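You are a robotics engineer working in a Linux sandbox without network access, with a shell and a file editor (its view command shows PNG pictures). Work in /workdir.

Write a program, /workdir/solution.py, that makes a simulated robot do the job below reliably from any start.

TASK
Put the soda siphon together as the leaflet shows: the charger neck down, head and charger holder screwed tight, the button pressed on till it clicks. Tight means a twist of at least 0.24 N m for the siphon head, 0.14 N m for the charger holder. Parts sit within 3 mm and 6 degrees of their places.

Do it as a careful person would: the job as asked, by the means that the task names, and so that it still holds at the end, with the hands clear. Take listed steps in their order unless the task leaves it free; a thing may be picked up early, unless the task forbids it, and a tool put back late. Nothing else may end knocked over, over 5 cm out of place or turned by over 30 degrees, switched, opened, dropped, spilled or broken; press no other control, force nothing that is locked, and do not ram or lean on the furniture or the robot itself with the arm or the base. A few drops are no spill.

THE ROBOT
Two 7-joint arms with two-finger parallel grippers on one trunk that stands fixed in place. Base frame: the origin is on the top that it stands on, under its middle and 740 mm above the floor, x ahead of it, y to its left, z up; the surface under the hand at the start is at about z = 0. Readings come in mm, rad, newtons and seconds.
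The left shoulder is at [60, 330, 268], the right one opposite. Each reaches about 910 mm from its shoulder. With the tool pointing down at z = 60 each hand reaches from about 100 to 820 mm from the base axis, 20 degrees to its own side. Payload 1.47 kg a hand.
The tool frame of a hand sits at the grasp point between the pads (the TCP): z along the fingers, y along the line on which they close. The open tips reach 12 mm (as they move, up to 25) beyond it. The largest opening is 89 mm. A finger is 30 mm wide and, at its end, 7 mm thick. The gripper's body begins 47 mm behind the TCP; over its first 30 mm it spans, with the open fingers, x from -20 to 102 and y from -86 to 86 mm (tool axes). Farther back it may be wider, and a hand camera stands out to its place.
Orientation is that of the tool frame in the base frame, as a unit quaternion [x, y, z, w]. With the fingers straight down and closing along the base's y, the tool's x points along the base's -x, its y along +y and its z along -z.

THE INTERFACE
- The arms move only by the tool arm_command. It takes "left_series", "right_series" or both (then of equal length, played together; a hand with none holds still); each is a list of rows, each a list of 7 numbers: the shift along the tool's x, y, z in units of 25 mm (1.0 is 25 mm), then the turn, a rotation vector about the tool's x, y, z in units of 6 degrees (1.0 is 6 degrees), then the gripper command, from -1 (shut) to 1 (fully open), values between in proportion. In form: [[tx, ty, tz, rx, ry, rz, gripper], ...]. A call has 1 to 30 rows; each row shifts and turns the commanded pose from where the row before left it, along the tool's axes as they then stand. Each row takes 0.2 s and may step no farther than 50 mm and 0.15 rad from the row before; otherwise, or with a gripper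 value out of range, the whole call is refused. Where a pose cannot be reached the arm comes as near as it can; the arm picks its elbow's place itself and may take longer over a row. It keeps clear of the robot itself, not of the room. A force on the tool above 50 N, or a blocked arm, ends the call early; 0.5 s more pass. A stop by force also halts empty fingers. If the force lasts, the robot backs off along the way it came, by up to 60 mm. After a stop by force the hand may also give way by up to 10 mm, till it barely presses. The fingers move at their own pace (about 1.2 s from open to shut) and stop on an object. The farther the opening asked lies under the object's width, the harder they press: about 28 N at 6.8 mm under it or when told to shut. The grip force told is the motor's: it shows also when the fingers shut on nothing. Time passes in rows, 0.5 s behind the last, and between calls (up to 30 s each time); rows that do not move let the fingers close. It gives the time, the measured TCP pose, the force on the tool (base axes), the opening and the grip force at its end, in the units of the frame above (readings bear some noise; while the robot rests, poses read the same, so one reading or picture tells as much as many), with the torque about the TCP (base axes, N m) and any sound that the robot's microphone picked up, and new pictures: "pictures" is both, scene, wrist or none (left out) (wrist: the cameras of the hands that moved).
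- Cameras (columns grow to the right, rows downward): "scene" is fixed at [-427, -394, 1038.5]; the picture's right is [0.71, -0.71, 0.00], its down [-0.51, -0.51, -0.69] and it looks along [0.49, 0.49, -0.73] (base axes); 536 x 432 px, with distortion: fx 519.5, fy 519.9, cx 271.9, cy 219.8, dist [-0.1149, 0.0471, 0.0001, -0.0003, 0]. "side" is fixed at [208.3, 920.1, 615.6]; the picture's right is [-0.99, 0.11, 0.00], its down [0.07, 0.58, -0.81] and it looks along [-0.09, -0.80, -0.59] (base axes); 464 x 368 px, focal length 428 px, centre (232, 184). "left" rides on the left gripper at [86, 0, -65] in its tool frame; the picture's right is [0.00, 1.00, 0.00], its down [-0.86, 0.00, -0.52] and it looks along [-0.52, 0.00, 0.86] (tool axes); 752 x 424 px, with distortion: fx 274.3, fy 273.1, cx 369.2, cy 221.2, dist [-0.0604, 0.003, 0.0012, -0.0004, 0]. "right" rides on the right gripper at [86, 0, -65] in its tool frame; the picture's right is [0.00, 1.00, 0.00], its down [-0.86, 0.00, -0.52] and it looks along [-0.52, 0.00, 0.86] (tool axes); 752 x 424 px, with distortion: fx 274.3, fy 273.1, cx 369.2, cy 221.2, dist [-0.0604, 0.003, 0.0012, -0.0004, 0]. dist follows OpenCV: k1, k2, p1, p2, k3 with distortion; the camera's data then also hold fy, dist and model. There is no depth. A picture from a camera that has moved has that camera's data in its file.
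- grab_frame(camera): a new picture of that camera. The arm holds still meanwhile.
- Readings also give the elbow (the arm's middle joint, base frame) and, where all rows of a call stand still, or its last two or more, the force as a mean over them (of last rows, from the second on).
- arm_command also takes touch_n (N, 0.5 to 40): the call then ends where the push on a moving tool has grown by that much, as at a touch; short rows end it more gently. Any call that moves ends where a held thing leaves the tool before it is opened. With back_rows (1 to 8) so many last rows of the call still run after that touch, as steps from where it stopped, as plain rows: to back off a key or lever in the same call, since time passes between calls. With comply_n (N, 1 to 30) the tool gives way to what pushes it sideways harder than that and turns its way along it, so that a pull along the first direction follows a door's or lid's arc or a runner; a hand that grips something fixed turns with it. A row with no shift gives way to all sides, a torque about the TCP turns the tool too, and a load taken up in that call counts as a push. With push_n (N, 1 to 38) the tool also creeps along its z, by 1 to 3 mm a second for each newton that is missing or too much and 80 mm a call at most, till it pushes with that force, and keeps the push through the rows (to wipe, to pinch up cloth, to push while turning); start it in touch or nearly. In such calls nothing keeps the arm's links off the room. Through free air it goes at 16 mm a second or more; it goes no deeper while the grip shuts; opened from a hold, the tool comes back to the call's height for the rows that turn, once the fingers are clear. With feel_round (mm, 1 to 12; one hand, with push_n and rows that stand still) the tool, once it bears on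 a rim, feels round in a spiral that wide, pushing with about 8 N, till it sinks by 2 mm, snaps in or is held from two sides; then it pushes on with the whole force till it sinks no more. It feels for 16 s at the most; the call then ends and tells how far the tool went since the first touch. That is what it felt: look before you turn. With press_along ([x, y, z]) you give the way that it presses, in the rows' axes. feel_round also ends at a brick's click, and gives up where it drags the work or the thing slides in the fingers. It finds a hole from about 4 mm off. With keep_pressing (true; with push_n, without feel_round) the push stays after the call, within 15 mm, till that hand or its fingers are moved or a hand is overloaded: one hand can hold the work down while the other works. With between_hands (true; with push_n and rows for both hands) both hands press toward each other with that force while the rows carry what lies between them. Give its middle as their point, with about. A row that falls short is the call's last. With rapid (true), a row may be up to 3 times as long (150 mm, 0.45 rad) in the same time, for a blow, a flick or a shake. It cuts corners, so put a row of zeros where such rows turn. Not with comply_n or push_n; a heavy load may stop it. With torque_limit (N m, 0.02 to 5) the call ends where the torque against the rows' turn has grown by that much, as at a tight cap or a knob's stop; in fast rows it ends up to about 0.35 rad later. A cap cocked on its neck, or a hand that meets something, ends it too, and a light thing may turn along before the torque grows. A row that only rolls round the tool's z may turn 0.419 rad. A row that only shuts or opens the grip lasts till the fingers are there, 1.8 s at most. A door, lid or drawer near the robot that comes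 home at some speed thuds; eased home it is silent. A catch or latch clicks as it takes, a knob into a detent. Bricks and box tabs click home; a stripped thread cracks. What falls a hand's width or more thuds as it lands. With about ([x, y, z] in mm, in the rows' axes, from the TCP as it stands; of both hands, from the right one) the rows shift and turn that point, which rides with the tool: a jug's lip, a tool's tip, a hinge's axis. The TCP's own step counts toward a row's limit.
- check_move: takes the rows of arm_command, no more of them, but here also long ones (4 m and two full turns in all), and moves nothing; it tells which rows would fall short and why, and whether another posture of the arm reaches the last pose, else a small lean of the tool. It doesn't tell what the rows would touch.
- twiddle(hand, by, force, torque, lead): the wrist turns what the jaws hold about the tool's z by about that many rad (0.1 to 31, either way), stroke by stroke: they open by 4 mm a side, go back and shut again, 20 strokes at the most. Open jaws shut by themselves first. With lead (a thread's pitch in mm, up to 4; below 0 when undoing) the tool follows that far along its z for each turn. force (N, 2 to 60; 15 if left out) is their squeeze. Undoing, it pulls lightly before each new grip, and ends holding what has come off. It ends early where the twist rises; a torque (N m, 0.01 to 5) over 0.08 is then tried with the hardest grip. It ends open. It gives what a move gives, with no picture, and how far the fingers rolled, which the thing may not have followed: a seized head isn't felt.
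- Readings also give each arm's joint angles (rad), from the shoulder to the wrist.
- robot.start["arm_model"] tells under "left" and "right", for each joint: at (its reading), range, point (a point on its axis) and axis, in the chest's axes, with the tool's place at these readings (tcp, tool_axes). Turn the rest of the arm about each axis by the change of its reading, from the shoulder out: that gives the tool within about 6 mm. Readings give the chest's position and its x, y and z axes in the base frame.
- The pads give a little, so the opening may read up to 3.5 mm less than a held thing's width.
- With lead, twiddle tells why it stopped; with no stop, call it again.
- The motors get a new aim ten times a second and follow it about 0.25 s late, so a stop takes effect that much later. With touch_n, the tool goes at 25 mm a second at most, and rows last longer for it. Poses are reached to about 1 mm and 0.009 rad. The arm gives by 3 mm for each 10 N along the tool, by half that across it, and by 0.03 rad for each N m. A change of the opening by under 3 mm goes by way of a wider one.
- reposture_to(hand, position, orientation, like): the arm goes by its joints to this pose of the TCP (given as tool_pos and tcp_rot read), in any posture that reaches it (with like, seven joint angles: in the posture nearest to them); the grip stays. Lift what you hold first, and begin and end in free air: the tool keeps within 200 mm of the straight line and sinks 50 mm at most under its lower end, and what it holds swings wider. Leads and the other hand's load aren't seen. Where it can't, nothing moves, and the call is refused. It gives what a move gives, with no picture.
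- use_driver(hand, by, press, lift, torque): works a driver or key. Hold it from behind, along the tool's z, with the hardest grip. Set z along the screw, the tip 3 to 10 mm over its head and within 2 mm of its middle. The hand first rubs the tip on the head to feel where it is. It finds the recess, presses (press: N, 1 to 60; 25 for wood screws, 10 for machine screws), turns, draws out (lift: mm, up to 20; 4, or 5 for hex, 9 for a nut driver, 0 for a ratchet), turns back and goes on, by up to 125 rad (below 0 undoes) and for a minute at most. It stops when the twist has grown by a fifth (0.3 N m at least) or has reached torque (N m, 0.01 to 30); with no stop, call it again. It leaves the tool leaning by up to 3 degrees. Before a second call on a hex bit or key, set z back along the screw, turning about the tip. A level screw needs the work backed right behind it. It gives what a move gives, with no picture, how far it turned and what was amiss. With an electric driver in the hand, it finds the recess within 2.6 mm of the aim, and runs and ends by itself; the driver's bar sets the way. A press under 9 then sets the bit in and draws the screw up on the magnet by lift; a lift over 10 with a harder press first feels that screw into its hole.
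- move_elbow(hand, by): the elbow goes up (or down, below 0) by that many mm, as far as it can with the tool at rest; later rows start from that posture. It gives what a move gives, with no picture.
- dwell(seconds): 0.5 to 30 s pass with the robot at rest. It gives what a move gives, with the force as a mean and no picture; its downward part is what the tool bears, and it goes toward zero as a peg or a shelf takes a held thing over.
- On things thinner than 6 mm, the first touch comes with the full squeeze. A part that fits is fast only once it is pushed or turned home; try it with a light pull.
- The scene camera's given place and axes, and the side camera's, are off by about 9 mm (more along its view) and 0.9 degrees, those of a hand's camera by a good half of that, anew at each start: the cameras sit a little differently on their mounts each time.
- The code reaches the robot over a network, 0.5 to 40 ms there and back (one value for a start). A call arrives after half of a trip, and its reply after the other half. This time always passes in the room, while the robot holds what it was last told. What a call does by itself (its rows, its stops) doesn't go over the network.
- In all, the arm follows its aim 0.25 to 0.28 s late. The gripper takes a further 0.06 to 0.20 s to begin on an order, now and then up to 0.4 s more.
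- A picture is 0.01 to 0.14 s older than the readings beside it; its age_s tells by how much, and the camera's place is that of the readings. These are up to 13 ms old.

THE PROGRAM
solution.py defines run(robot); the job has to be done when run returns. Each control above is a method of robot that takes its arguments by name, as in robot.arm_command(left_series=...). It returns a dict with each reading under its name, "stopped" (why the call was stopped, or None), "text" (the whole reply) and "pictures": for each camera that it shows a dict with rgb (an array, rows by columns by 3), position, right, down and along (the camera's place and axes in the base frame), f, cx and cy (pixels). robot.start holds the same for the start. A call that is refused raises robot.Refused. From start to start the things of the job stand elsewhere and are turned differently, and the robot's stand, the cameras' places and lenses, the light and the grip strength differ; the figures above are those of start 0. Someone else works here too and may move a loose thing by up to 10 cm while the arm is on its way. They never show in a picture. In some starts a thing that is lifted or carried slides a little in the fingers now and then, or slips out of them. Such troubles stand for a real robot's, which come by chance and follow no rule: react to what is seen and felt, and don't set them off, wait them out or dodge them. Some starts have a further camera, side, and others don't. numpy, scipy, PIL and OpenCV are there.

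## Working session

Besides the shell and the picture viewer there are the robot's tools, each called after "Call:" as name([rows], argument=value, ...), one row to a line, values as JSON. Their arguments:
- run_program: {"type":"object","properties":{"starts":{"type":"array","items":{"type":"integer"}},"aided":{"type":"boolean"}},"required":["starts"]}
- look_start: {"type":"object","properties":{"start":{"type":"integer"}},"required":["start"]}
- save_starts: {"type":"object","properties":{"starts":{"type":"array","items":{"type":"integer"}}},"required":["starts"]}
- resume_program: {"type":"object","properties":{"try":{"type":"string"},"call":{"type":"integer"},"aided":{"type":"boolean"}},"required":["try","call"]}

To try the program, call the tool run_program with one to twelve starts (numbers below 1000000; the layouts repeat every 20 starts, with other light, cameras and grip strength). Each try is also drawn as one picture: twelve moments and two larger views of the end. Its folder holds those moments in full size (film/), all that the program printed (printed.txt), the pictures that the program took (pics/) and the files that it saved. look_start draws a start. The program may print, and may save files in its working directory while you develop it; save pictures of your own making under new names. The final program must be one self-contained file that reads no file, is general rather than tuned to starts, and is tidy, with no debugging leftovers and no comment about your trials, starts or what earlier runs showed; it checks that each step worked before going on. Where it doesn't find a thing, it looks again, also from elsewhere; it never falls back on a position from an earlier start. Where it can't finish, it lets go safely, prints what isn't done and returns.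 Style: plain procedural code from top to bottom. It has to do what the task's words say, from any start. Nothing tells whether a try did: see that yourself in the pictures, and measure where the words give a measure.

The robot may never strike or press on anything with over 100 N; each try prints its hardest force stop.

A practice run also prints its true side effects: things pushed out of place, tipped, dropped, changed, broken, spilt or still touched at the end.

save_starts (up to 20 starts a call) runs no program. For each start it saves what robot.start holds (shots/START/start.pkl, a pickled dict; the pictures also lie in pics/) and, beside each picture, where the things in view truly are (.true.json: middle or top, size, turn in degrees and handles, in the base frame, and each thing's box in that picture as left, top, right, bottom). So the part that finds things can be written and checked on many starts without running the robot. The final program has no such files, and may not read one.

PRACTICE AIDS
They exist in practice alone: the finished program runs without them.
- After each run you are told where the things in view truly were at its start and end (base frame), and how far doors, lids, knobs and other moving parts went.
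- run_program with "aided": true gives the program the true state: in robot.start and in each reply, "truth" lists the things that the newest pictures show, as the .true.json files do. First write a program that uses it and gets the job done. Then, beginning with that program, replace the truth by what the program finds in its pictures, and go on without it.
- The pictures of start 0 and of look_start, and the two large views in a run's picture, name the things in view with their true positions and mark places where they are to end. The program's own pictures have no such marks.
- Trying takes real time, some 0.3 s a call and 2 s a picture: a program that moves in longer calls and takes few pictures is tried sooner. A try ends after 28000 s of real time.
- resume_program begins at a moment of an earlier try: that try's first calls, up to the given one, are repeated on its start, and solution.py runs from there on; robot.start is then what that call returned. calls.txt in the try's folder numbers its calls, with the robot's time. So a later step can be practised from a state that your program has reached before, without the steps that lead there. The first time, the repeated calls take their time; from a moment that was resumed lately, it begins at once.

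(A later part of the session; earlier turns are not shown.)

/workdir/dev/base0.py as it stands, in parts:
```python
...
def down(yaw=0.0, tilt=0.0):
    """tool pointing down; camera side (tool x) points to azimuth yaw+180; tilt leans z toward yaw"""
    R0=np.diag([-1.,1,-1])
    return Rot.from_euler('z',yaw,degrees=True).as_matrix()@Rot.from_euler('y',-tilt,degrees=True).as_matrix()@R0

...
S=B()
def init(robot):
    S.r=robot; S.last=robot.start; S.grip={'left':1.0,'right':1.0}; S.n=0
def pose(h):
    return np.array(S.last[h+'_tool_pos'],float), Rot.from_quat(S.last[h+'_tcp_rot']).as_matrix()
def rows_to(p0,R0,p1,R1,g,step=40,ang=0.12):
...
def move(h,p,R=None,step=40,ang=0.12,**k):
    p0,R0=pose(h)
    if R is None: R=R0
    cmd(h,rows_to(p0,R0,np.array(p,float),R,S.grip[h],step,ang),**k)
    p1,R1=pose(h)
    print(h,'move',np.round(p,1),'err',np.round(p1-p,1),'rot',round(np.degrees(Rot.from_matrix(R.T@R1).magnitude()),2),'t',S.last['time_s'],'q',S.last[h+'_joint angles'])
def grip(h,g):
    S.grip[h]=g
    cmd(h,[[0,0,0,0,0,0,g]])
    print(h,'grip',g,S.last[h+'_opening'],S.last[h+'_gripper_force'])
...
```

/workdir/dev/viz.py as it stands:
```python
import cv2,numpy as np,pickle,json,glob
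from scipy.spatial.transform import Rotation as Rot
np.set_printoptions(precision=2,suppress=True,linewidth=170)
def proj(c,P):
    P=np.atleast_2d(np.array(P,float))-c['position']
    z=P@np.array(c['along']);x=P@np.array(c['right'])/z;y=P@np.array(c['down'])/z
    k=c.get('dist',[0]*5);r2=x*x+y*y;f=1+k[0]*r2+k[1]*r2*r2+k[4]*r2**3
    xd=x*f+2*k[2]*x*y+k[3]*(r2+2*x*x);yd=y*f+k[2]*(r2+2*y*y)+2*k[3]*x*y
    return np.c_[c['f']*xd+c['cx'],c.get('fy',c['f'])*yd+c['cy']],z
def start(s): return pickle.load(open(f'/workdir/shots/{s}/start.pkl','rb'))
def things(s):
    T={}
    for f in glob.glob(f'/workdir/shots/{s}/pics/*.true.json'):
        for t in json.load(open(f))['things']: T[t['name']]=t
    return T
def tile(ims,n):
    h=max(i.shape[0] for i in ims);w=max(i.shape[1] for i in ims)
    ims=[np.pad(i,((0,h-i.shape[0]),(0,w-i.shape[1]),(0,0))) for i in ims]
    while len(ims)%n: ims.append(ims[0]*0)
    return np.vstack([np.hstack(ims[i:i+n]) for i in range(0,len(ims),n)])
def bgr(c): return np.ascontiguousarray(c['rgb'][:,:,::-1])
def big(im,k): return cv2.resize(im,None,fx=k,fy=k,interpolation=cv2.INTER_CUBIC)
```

View /workdir/v/a.png

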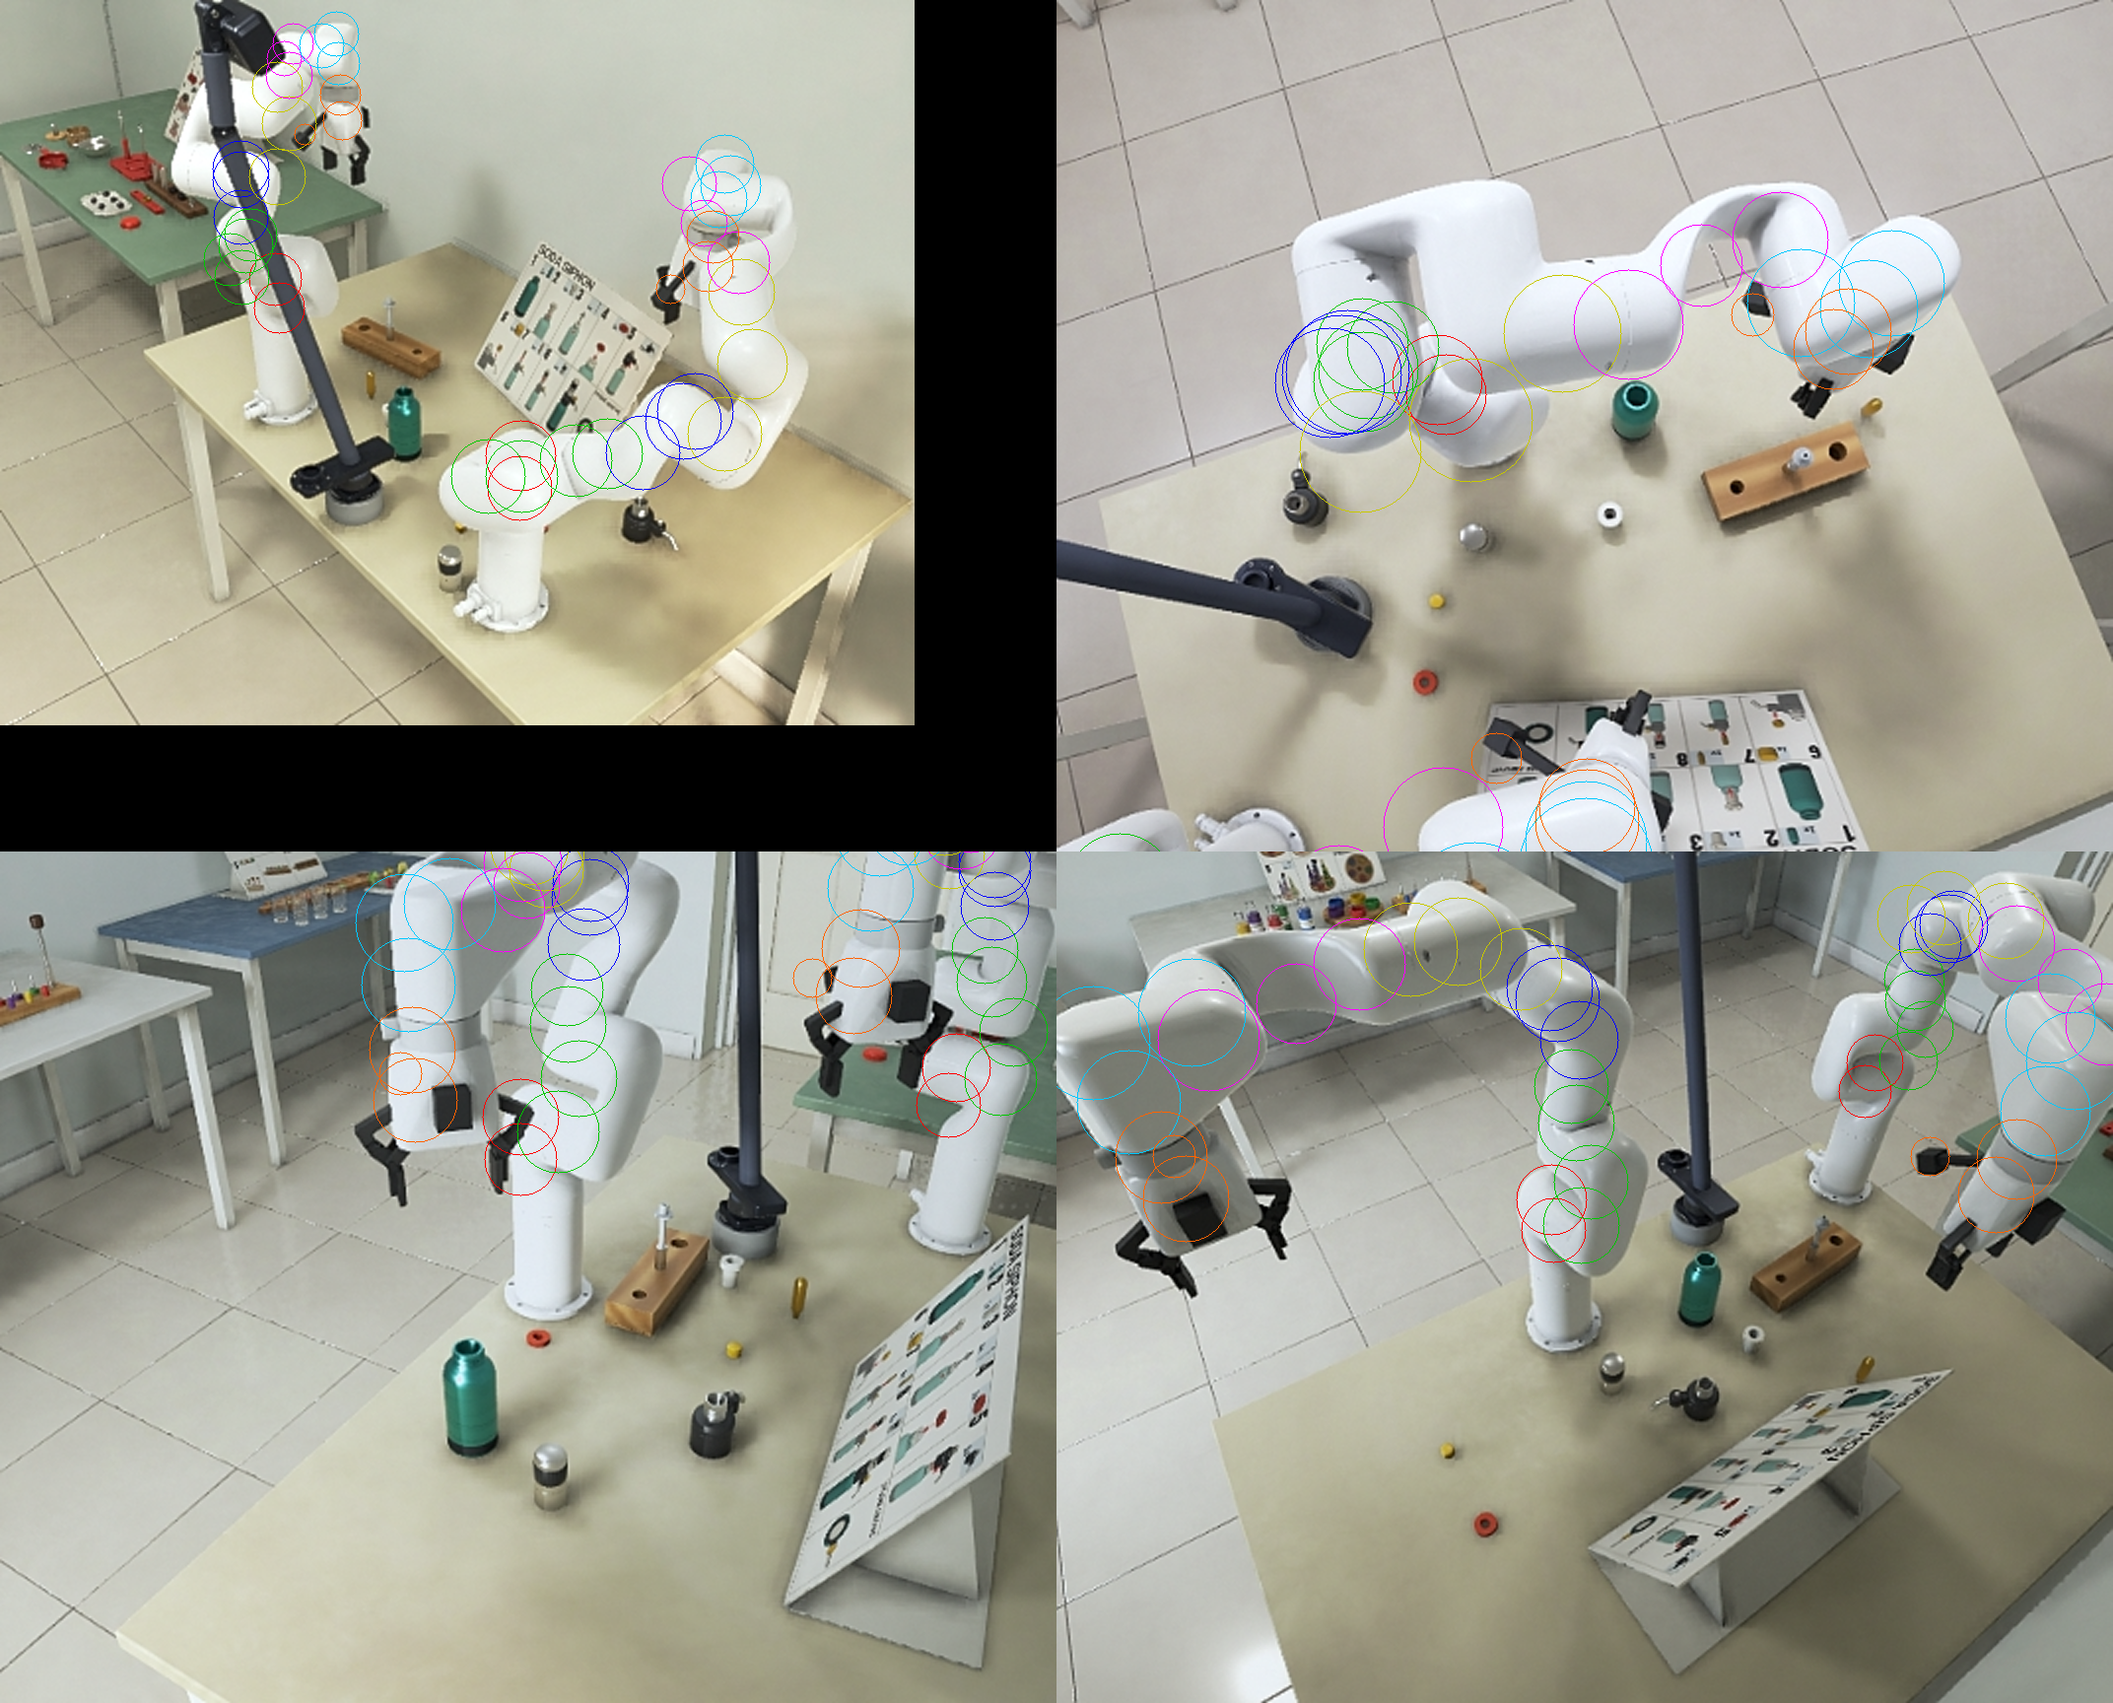

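```bash
cd /workdir; cat > dev/kin0.py <<'E'
JOINT_POINTS = np.array([[0, 0, 0], [0, 0, 0], [0, 0, 293], [52.5, 0, 293], [-25, 0, 635.5], [-25, 0, 635.5], [-101, 0, 732.5]])
TCP_AT_ZERO = np.array([-101, 0, 882.3])
TOOL_AT_ZERO = np.diag([-1.0, -1.0, 1.0])
LOW = np.array([-3.054, -2.024, -3.054, -0.052, -3.054, -1.658, -3.054])
HIGH = np.array([3.054, 2.059, 3.054, 3.159, 3.054, 3.106, 3.054])
SIDE = {'left': -1.0, 'right': 1.0}
def shoulder(hand): return np.array([60.0, -330.0 * SIDE[hand], 268.0])
def link_frames(hand, q):
    n = len(q)
    rot, pos = np.tile(np.eye(3), (n, 1, 1)), np.tile(shoulder(hand), (n, 1))
    rots, shifts = [], []
    for i in range(7):
        angle = q[:, i] * (SIDE[hand] if i % 2 == 0 else 1.0)
        a, b = (0, 1) if i % 2 == 0 else (2, 0)
        turn = np.tile(np.eye(3), (n, 1, 1))
        turn[:, a, a] = turn[:, b, b] = np.cos(angle)
        turn[:, b, a] = np.sin(angle)
        turn[:, a, b] = -np.sin(angle)
        pivot = pos + rot @ JOINT_POINTS[i]
        rot = rot @ turn
        pos = pivot - rot @ JOINT_POINTS[i]
        rots.append(rot); shifts.append(pos)
    return np.stack(rots, 1), np.stack(shifts, 1)
def fk(hand,q):
    rots,shifts=link_frames(hand,np.atleast_2d(q))
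    return shifts[:,6]+rots[:,6]@TCP_AT_ZERO, rots[:,6]@TOOL_AT_ZERO
def solve_joints(hand, pos, rot, seed, rounds=30):
    q = np.array(seed, float)
    for _ in range(rounds):
        rots, shifts = link_frames(hand, q)
        tcp = shifts[:, 6] + rots[:, 6] @ TCP_AT_ZERO
        miss = np.hstack([(pos - tcp) / 300, Rot.from_matrix(rot @ (rots[:, 6] @ TOOL_AT_ZERO).transpose(0, 2, 1)).as_rotvec()])
        axes = np.stack([rots[:, i, :, 2] * SIDE[hand] if i % 2 == 0 else rots[:, i, :, 1] for i in range(7)], 1)
        pivots = shifts + np.einsum('nijk,ik->nij', rots, JOINT_POINTS)
        jac = np.concatenate([np.cross(axes, tcp[:, None] - pivots) / 300, axes], 2)
        step = (jac @ np.linalg.solve(jac.transpose(0, 2, 1) @ jac + 1e-3 * np.eye(6), miss[..., None]))[..., 0]
        step /= np.maximum(1, np.abs(step).max(1, keepdims=True) / 0.4)
        q = np.clip(q + step, LOW + 0.03, HIGH - 0.03)
    return q, np.linalg.norm(miss, axis=1) < 2e-3
def seed_for(hand,p,R,swing=0.0):
    d=np.array(p)-shoulder(hand); az=math.atan2(d[1],d[0]); s=SIDE[hand]
    q=np.array([s*(az+swing),-0.2,-s*swing,2.0,0,1.3,0.])
    _,R0=fk(hand,q); M=R0[0].T@R
    q[6]=s*math.atan2(M[1,0]-M[0,1],M[0,0]+M[1,1])
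    return q
def goto(h,p,R,swing=0.0):
    p=np.array(p,float)
    q,ok=solve_joints(h,p[None],R[None],seed_for(h,p,R,swing)[None])
    t0=S.last['time_s']
    try:
        S.last=S.r.reposture_to(hand=h,position=[float(v) for v in p],orientation=[float(v) for v in Rot.from_matrix(R).as_quat()],like=[float(v) for v in q[0]])
    except S.r.Refused as e:
        print('REFUSED',h,p,ok,np.round(q[0],2),e); return False
    p1,R1=pose(h)
    print(h,'goto',np.round(p,1),ok,'err',np.round(p1-p,1),'rot',round(np.degrees(Rot.from_matrix(R.T@R1).magnitude()),2),'dt',round(S.last['time_s']-t0,1),'want',np.round(q[0],2),'got',np.round(S.last[h+'_joint angles'],2),S.last['stopped'])
    return True
def snap(cam,name):
    r=S.r.grab_frame(camera=cam)
    d={k:v for k,v in S.last.items() if k not in('pictures','text','truth')}
    d['pic']=r['pictures'][cam]; d['cam']=cam; d['truth']=r.get('truth')
    pickle.dump(d,open(f'{name}.pkl','wb'))
    return d
def check(h,p,R,via=None):
    p0,R0=pose(h)
    r=S.r.check_move(**{h+'_series':rows_to(p0,R0,np.array(p,float),R,S.grip[h],60,0.3)})
    print('check',h,np.round(p),r['text'])
E
cat dev/base0.py dev/kin0.py > solution.py; cat >> solution.py <<'E'
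def run(robot):
    init(robot)
    move('left',[320,100,420]); 
    goto('left',[250,330,400],down(0))
    goto('right',[300,-330,400],down(0))
    goto('left',[250,80,300],down(0))
    R=down(90,59)
    c=np.array([250,-220,380.])
    goto('right',c-R@[86,0,-65],R)
    for i,(yaw,g) in enumerate([(0,1),(0,-1),(-90,-1),(-90,-0.3),(-90,0.3),(-90,1),(-135,1),(90,1)]):
        if g!=S.grip['left']: grip('left',g)
        goto('left',[250,80,300],down(yaw))
        snap('right',f'hand{i}'); snap('left',f'own{i}')
    goto('left',[250,400,400],down(0))
    for az in (150,180):
      for tilt in (0,20,35):
        p=np.array([60+135*math.cos(math.radians(-100)),-330+135*math.sin(math.radians(-100)),300])
    goto('right',[60,-600,300],down(90,20))
    check('right',[30,-462,50],down(77,20))
    check('right',[30,-462,50],down(77,0))
    check('right',[30,-462,50],down(77,35))
    goto('right',[60,-600,300],down(-100,0))
    check('right',[30,-462,50],down(-103,-20))
    check('right',[30,-462,50],down(-103,0))
    check('right',[30,-462,50],down(-103,-35))
    check('right',[30,-512,50],down(-103,0))
    check('right',[30,-540,50],down(-103,0))
E
```

```text
(no output)
```

Call:
run_program(starts=[1], aided=true)

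```text
start 1: the program ran to its end; ended at 43 s after 44 calls; force stops 0; side effects: none; picture: runs/003_start1/film.png
truly, at the start (base frame, mm): siphon bottle middle [222.0, -381.0, 70.0], turned -95.0 degrees; level tube middle [179.0, 280.0, 21.0], turned -108.0 degrees; riser tube middle [114.0, 131.0, 74.0], turned -85.0 degrees; gasket ring middle [177.0, -507.0, 4.0], turned 84.0 degrees; gas charger middle [252.0, 239.0, 32.0], turned 33.0 degrees; siphon head middle [383.0, -376.0, 35.0], turned 27.0 degrees; push button middle [164.0, -142.0, 8.0], turned 124.0 degrees; charger holder middle [224.0, -190.0, 36.0], turned -172.0 degrees; soda siphon leaflet middle [519.0, -11.0, 133.0], turned -88.0 degrees
truly, at the end (base frame, mm): siphon bottle middle [222.0, -381.0, 70.0], turned -95.0 degrees; level tube middle [179.0, 280.0, 21.0], turned -108.0 degrees; riser tube middle [114.0, 131.0, 74.0], turned -85.0 degrees; gasket ring middle [177.0, -507.0, 4.0], turned 84.0 degrees; gas charger middle [252.0, 239.0, 32.0], turned 33.0 degrees; siphon head middle [383.0, -376.0, 35.0], turned 27.0 degrees; push button middle [164.0, -142.0, 8.0], turned 124.0 degrees; charger holder middle [224.0, -190.0, 36.0], turned -172.0 degrees
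.7 want [ 0.92 -0.57 -0.    2.35 -0.    1.36 -2.22] got [ 0.92 -0.57 -0.    2.35 -0.    1.36 -2.22] None
left goto [250.  80. 300.] [ True] err [0.4 0.6 0.1] rot 0.27 dt 6.1 want [ 0.92 -0.57 -0.    2.35 -0.    1.36  2.49] got [ 0.86 -0.57  0.04  2.35  0.03  1.36  2.46] None
left grip -0.3 31.0 0.1
left goto [250.  80. 300.] [ True] err [0.4 0.6 0.1] rot 0.27 dt 0.8 want [ 0.92 -0.57 -0.    2.35 -0.    1.36  2.49] got [ 0.86 -0.57  0.04  2.35  0.03  1.36  2.46] None
left grip 0.3 57.9 0.2
left goto [250.  80. 300.] [ True] err [0.4 0.6 0. ] rot 0.27 dt 0.7 want [ 0.92 -0.57 -0.    2.35 -0.    1.36  2.49] got [ 0.86 -0.57  0.04  2.35  0.03  1.36  2.46] None
left grip 1 88.7 0.0
left goto [250.  80. 300.] [ True] err [0.4 0.6 0. ] rot 0.27 dt 0.7 want [ 0.92 -0.57 -0.    2.35 -0.    1.36  2.49] got [ 0.86 -0.57  0.04  2.35  0.03  1.36  2.46] None
left goto [250.  80. 300.] [ True] err [0.2 0.5 0.6] rot 0.26 dt 1.7 want [ 0.92 -0.57 -0.    2.35 -0.    1.36  1.71] got [ 0.87 -0.57  0.04  2.35  0.02  1.36  1.68] None
left goto [250.  80. 300.] [ True] err [0.1 0.8 0. ] rot 0.16 dt 3.4 want [ 0.92 -0.57 -0.    2.35 -0.    1.36 -0.65] got [ 0.91 -0.57  0.01  2.35  0.    1.36 -0.65] None
left goto [250. 400. 400.] [ True] err [-0.3  0.3 -0.3] rot 0.4 dt 4.6 want [-0.35 -0.87  0.    2.22  0.    1.79  2.79] got [-0.36 -0.88  0.    2.22  0.01  1.79  2.78] None
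right goto [  60. -600.  300.] [ True] err [-0.4 -0.3  0. ] rot 0.12 dt 3.4 want [-1.57 -0.41 -0.    2.2   0.    1.7   0.  ] got [-1.52 -0.41 -0.04  2.2  -0.01  1.7   0.01] None
check right [  30 -462   50] every row is in reach
check right [  30 -462   50] right hand would fall short: row 5 (row 5: joint 2, 4 at its end (1 is at the shoulder); short by 28.0 mm and 0.035 rad; another posture of the arm reaches the last pose)
check right [  30 -462   50] every row is in reach
right goto [  60. -600.  300.] [ True] err [0.4 0.1 0. ] rot 0.22 dt 4.0 want [-1.57 -0.73 -0.    2.45 -0.    1.42 -2.97] got [-1.48 -0.73 -0.06  2.45 -0.04  1.42 -2.92] None
check right [  30 -462   50] every row is in reach
check right [  30 -462   50] right hand would fall short: row 4, 5 (row 4: the arm would meet the robot's body; short by 32.0 mm and 0.0 rad; no clear posture reaches the last pose from here; it does with the tool turned by [0.436, 0.279, 0.0] rad about the base axes)
check right [  30 -462   50] every row is in reach
check right [  30 -512   50] every row is in reach
check right [  30 -540   50] every row is in reach
```

```bash
cd /workdir; head -8 runs/003_start1/printed.txt | cut -c1-250; cat > /tmp/g.py <<'E'
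import sys;sys.path.insert(0,'dev')
from viz import *
ims=[]
for i,plane in ((0,'x'),(1,'x'),(2,'y'),(5,'y'),(7,'y'),(6,'n')):
    d=pickle.load(open(f'runs/003_start1/hand{i}.pkl','rb'));c=d['pic'];k=2
    p=np.array(d['left_tool_pos']);R=Rot.from_quat(d['left_tcp_rot']).as_matrix()
    im=big(bgr(c),k)
    def P(a,z): return p+R@([a,0,z] if plane=='x' else [0,a,z])
    if plane!='n':
      for z in range(-200,41,20):
        u,_=proj(c,[P(a,z) for a in range(-120,121,20)]);
        for w in u: cv2.circle(im,tuple(((w+.5)*k-.5).round().astype(int)),2 if z%100 else 3,(0,0,255) if z%100 else (0,255,0),-1)
      u,_=proj(c,[P(0,z) for z in range(-200,41,20)]);cv2.polylines(im,[((u+.5)*k-.5).round().astype(np.int32)],0,(0,255,0),1)
    ims.append(cv2.rotate(im[120:800,440:1060],cv2.ROTATE_180))
cv2.imwrite('v/a.png',tile(ims,3))
E
python3 /tmp/g.py
```

```text
left move [320 100 420] err [-1.5 -0.3 -0.8] rot 0.11 t 1.6 q [0.665, -0.396, 0.047, 1.878, 0.019, 1.658, -2.433]
left goto [250. 330. 400.] [ True] err [ 1.  -0.5 -0.4] rot 0.34 dt 2.1 want [ 0.18 -0.92 -0.08  2.24 -0.07  1.82 -3.02] got [ 0.23 -0.92 -0.1   2.24 -0.08  1.82 -2.99] None
right goto [ 300. -330.  400.] [ True] err [-0.4  0.3  0.2] rot 0.26 dt 1.6 want [-0.21 -0.76  0.12  2.17  0.08  1.73  3.02] got [-0.26 -0.77  0.14  2.17  0.1   1.73  3.  ] None
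left goto [250.  80. 300.] [ True] err [-0.2  0.7  0.1] rot 0.26 dt 2.4 want [ 0.92 -0.57 -0.    2.35 -0.    1.36 -2.22] got [ 0.92 -0.57 -0.    2.36 -0.    1.36 -2.22] None
right goto [ 250.  -120.   420.2] [ True] err [ 0.2  0.1 -0.4] rot 0.18 dt 1.9 want [ 0.83 -1.21 -0.38  2.67  0.53  1.07  2.03] got [ 0.8  -1.2  -0.36  2.66  0.55  1.08  2.  ] None
left goto [250.  80. 300.] [ True] err [-0.1  0.7 -0.1] rot 0.26 dt 0.8 want [ 0.92 -0.57 -0.    2.35 -0.    1.36 -2.22] got [ 0.92 -0.57 -0.    2.35 -0.    1.36 -2.22] None
left grip -1 0.1 17.9
left goto [250.  80. 300.] [ True] err [-0.2  0.8  0.2] rot 0.16 dt 0.7 want [ 0.92 -0.57 -0.    2.35 -0.    1.36 -2.22] got [ 0.92 -0.57 -0.    2.35 -0.    1.36 -2.22] None
```

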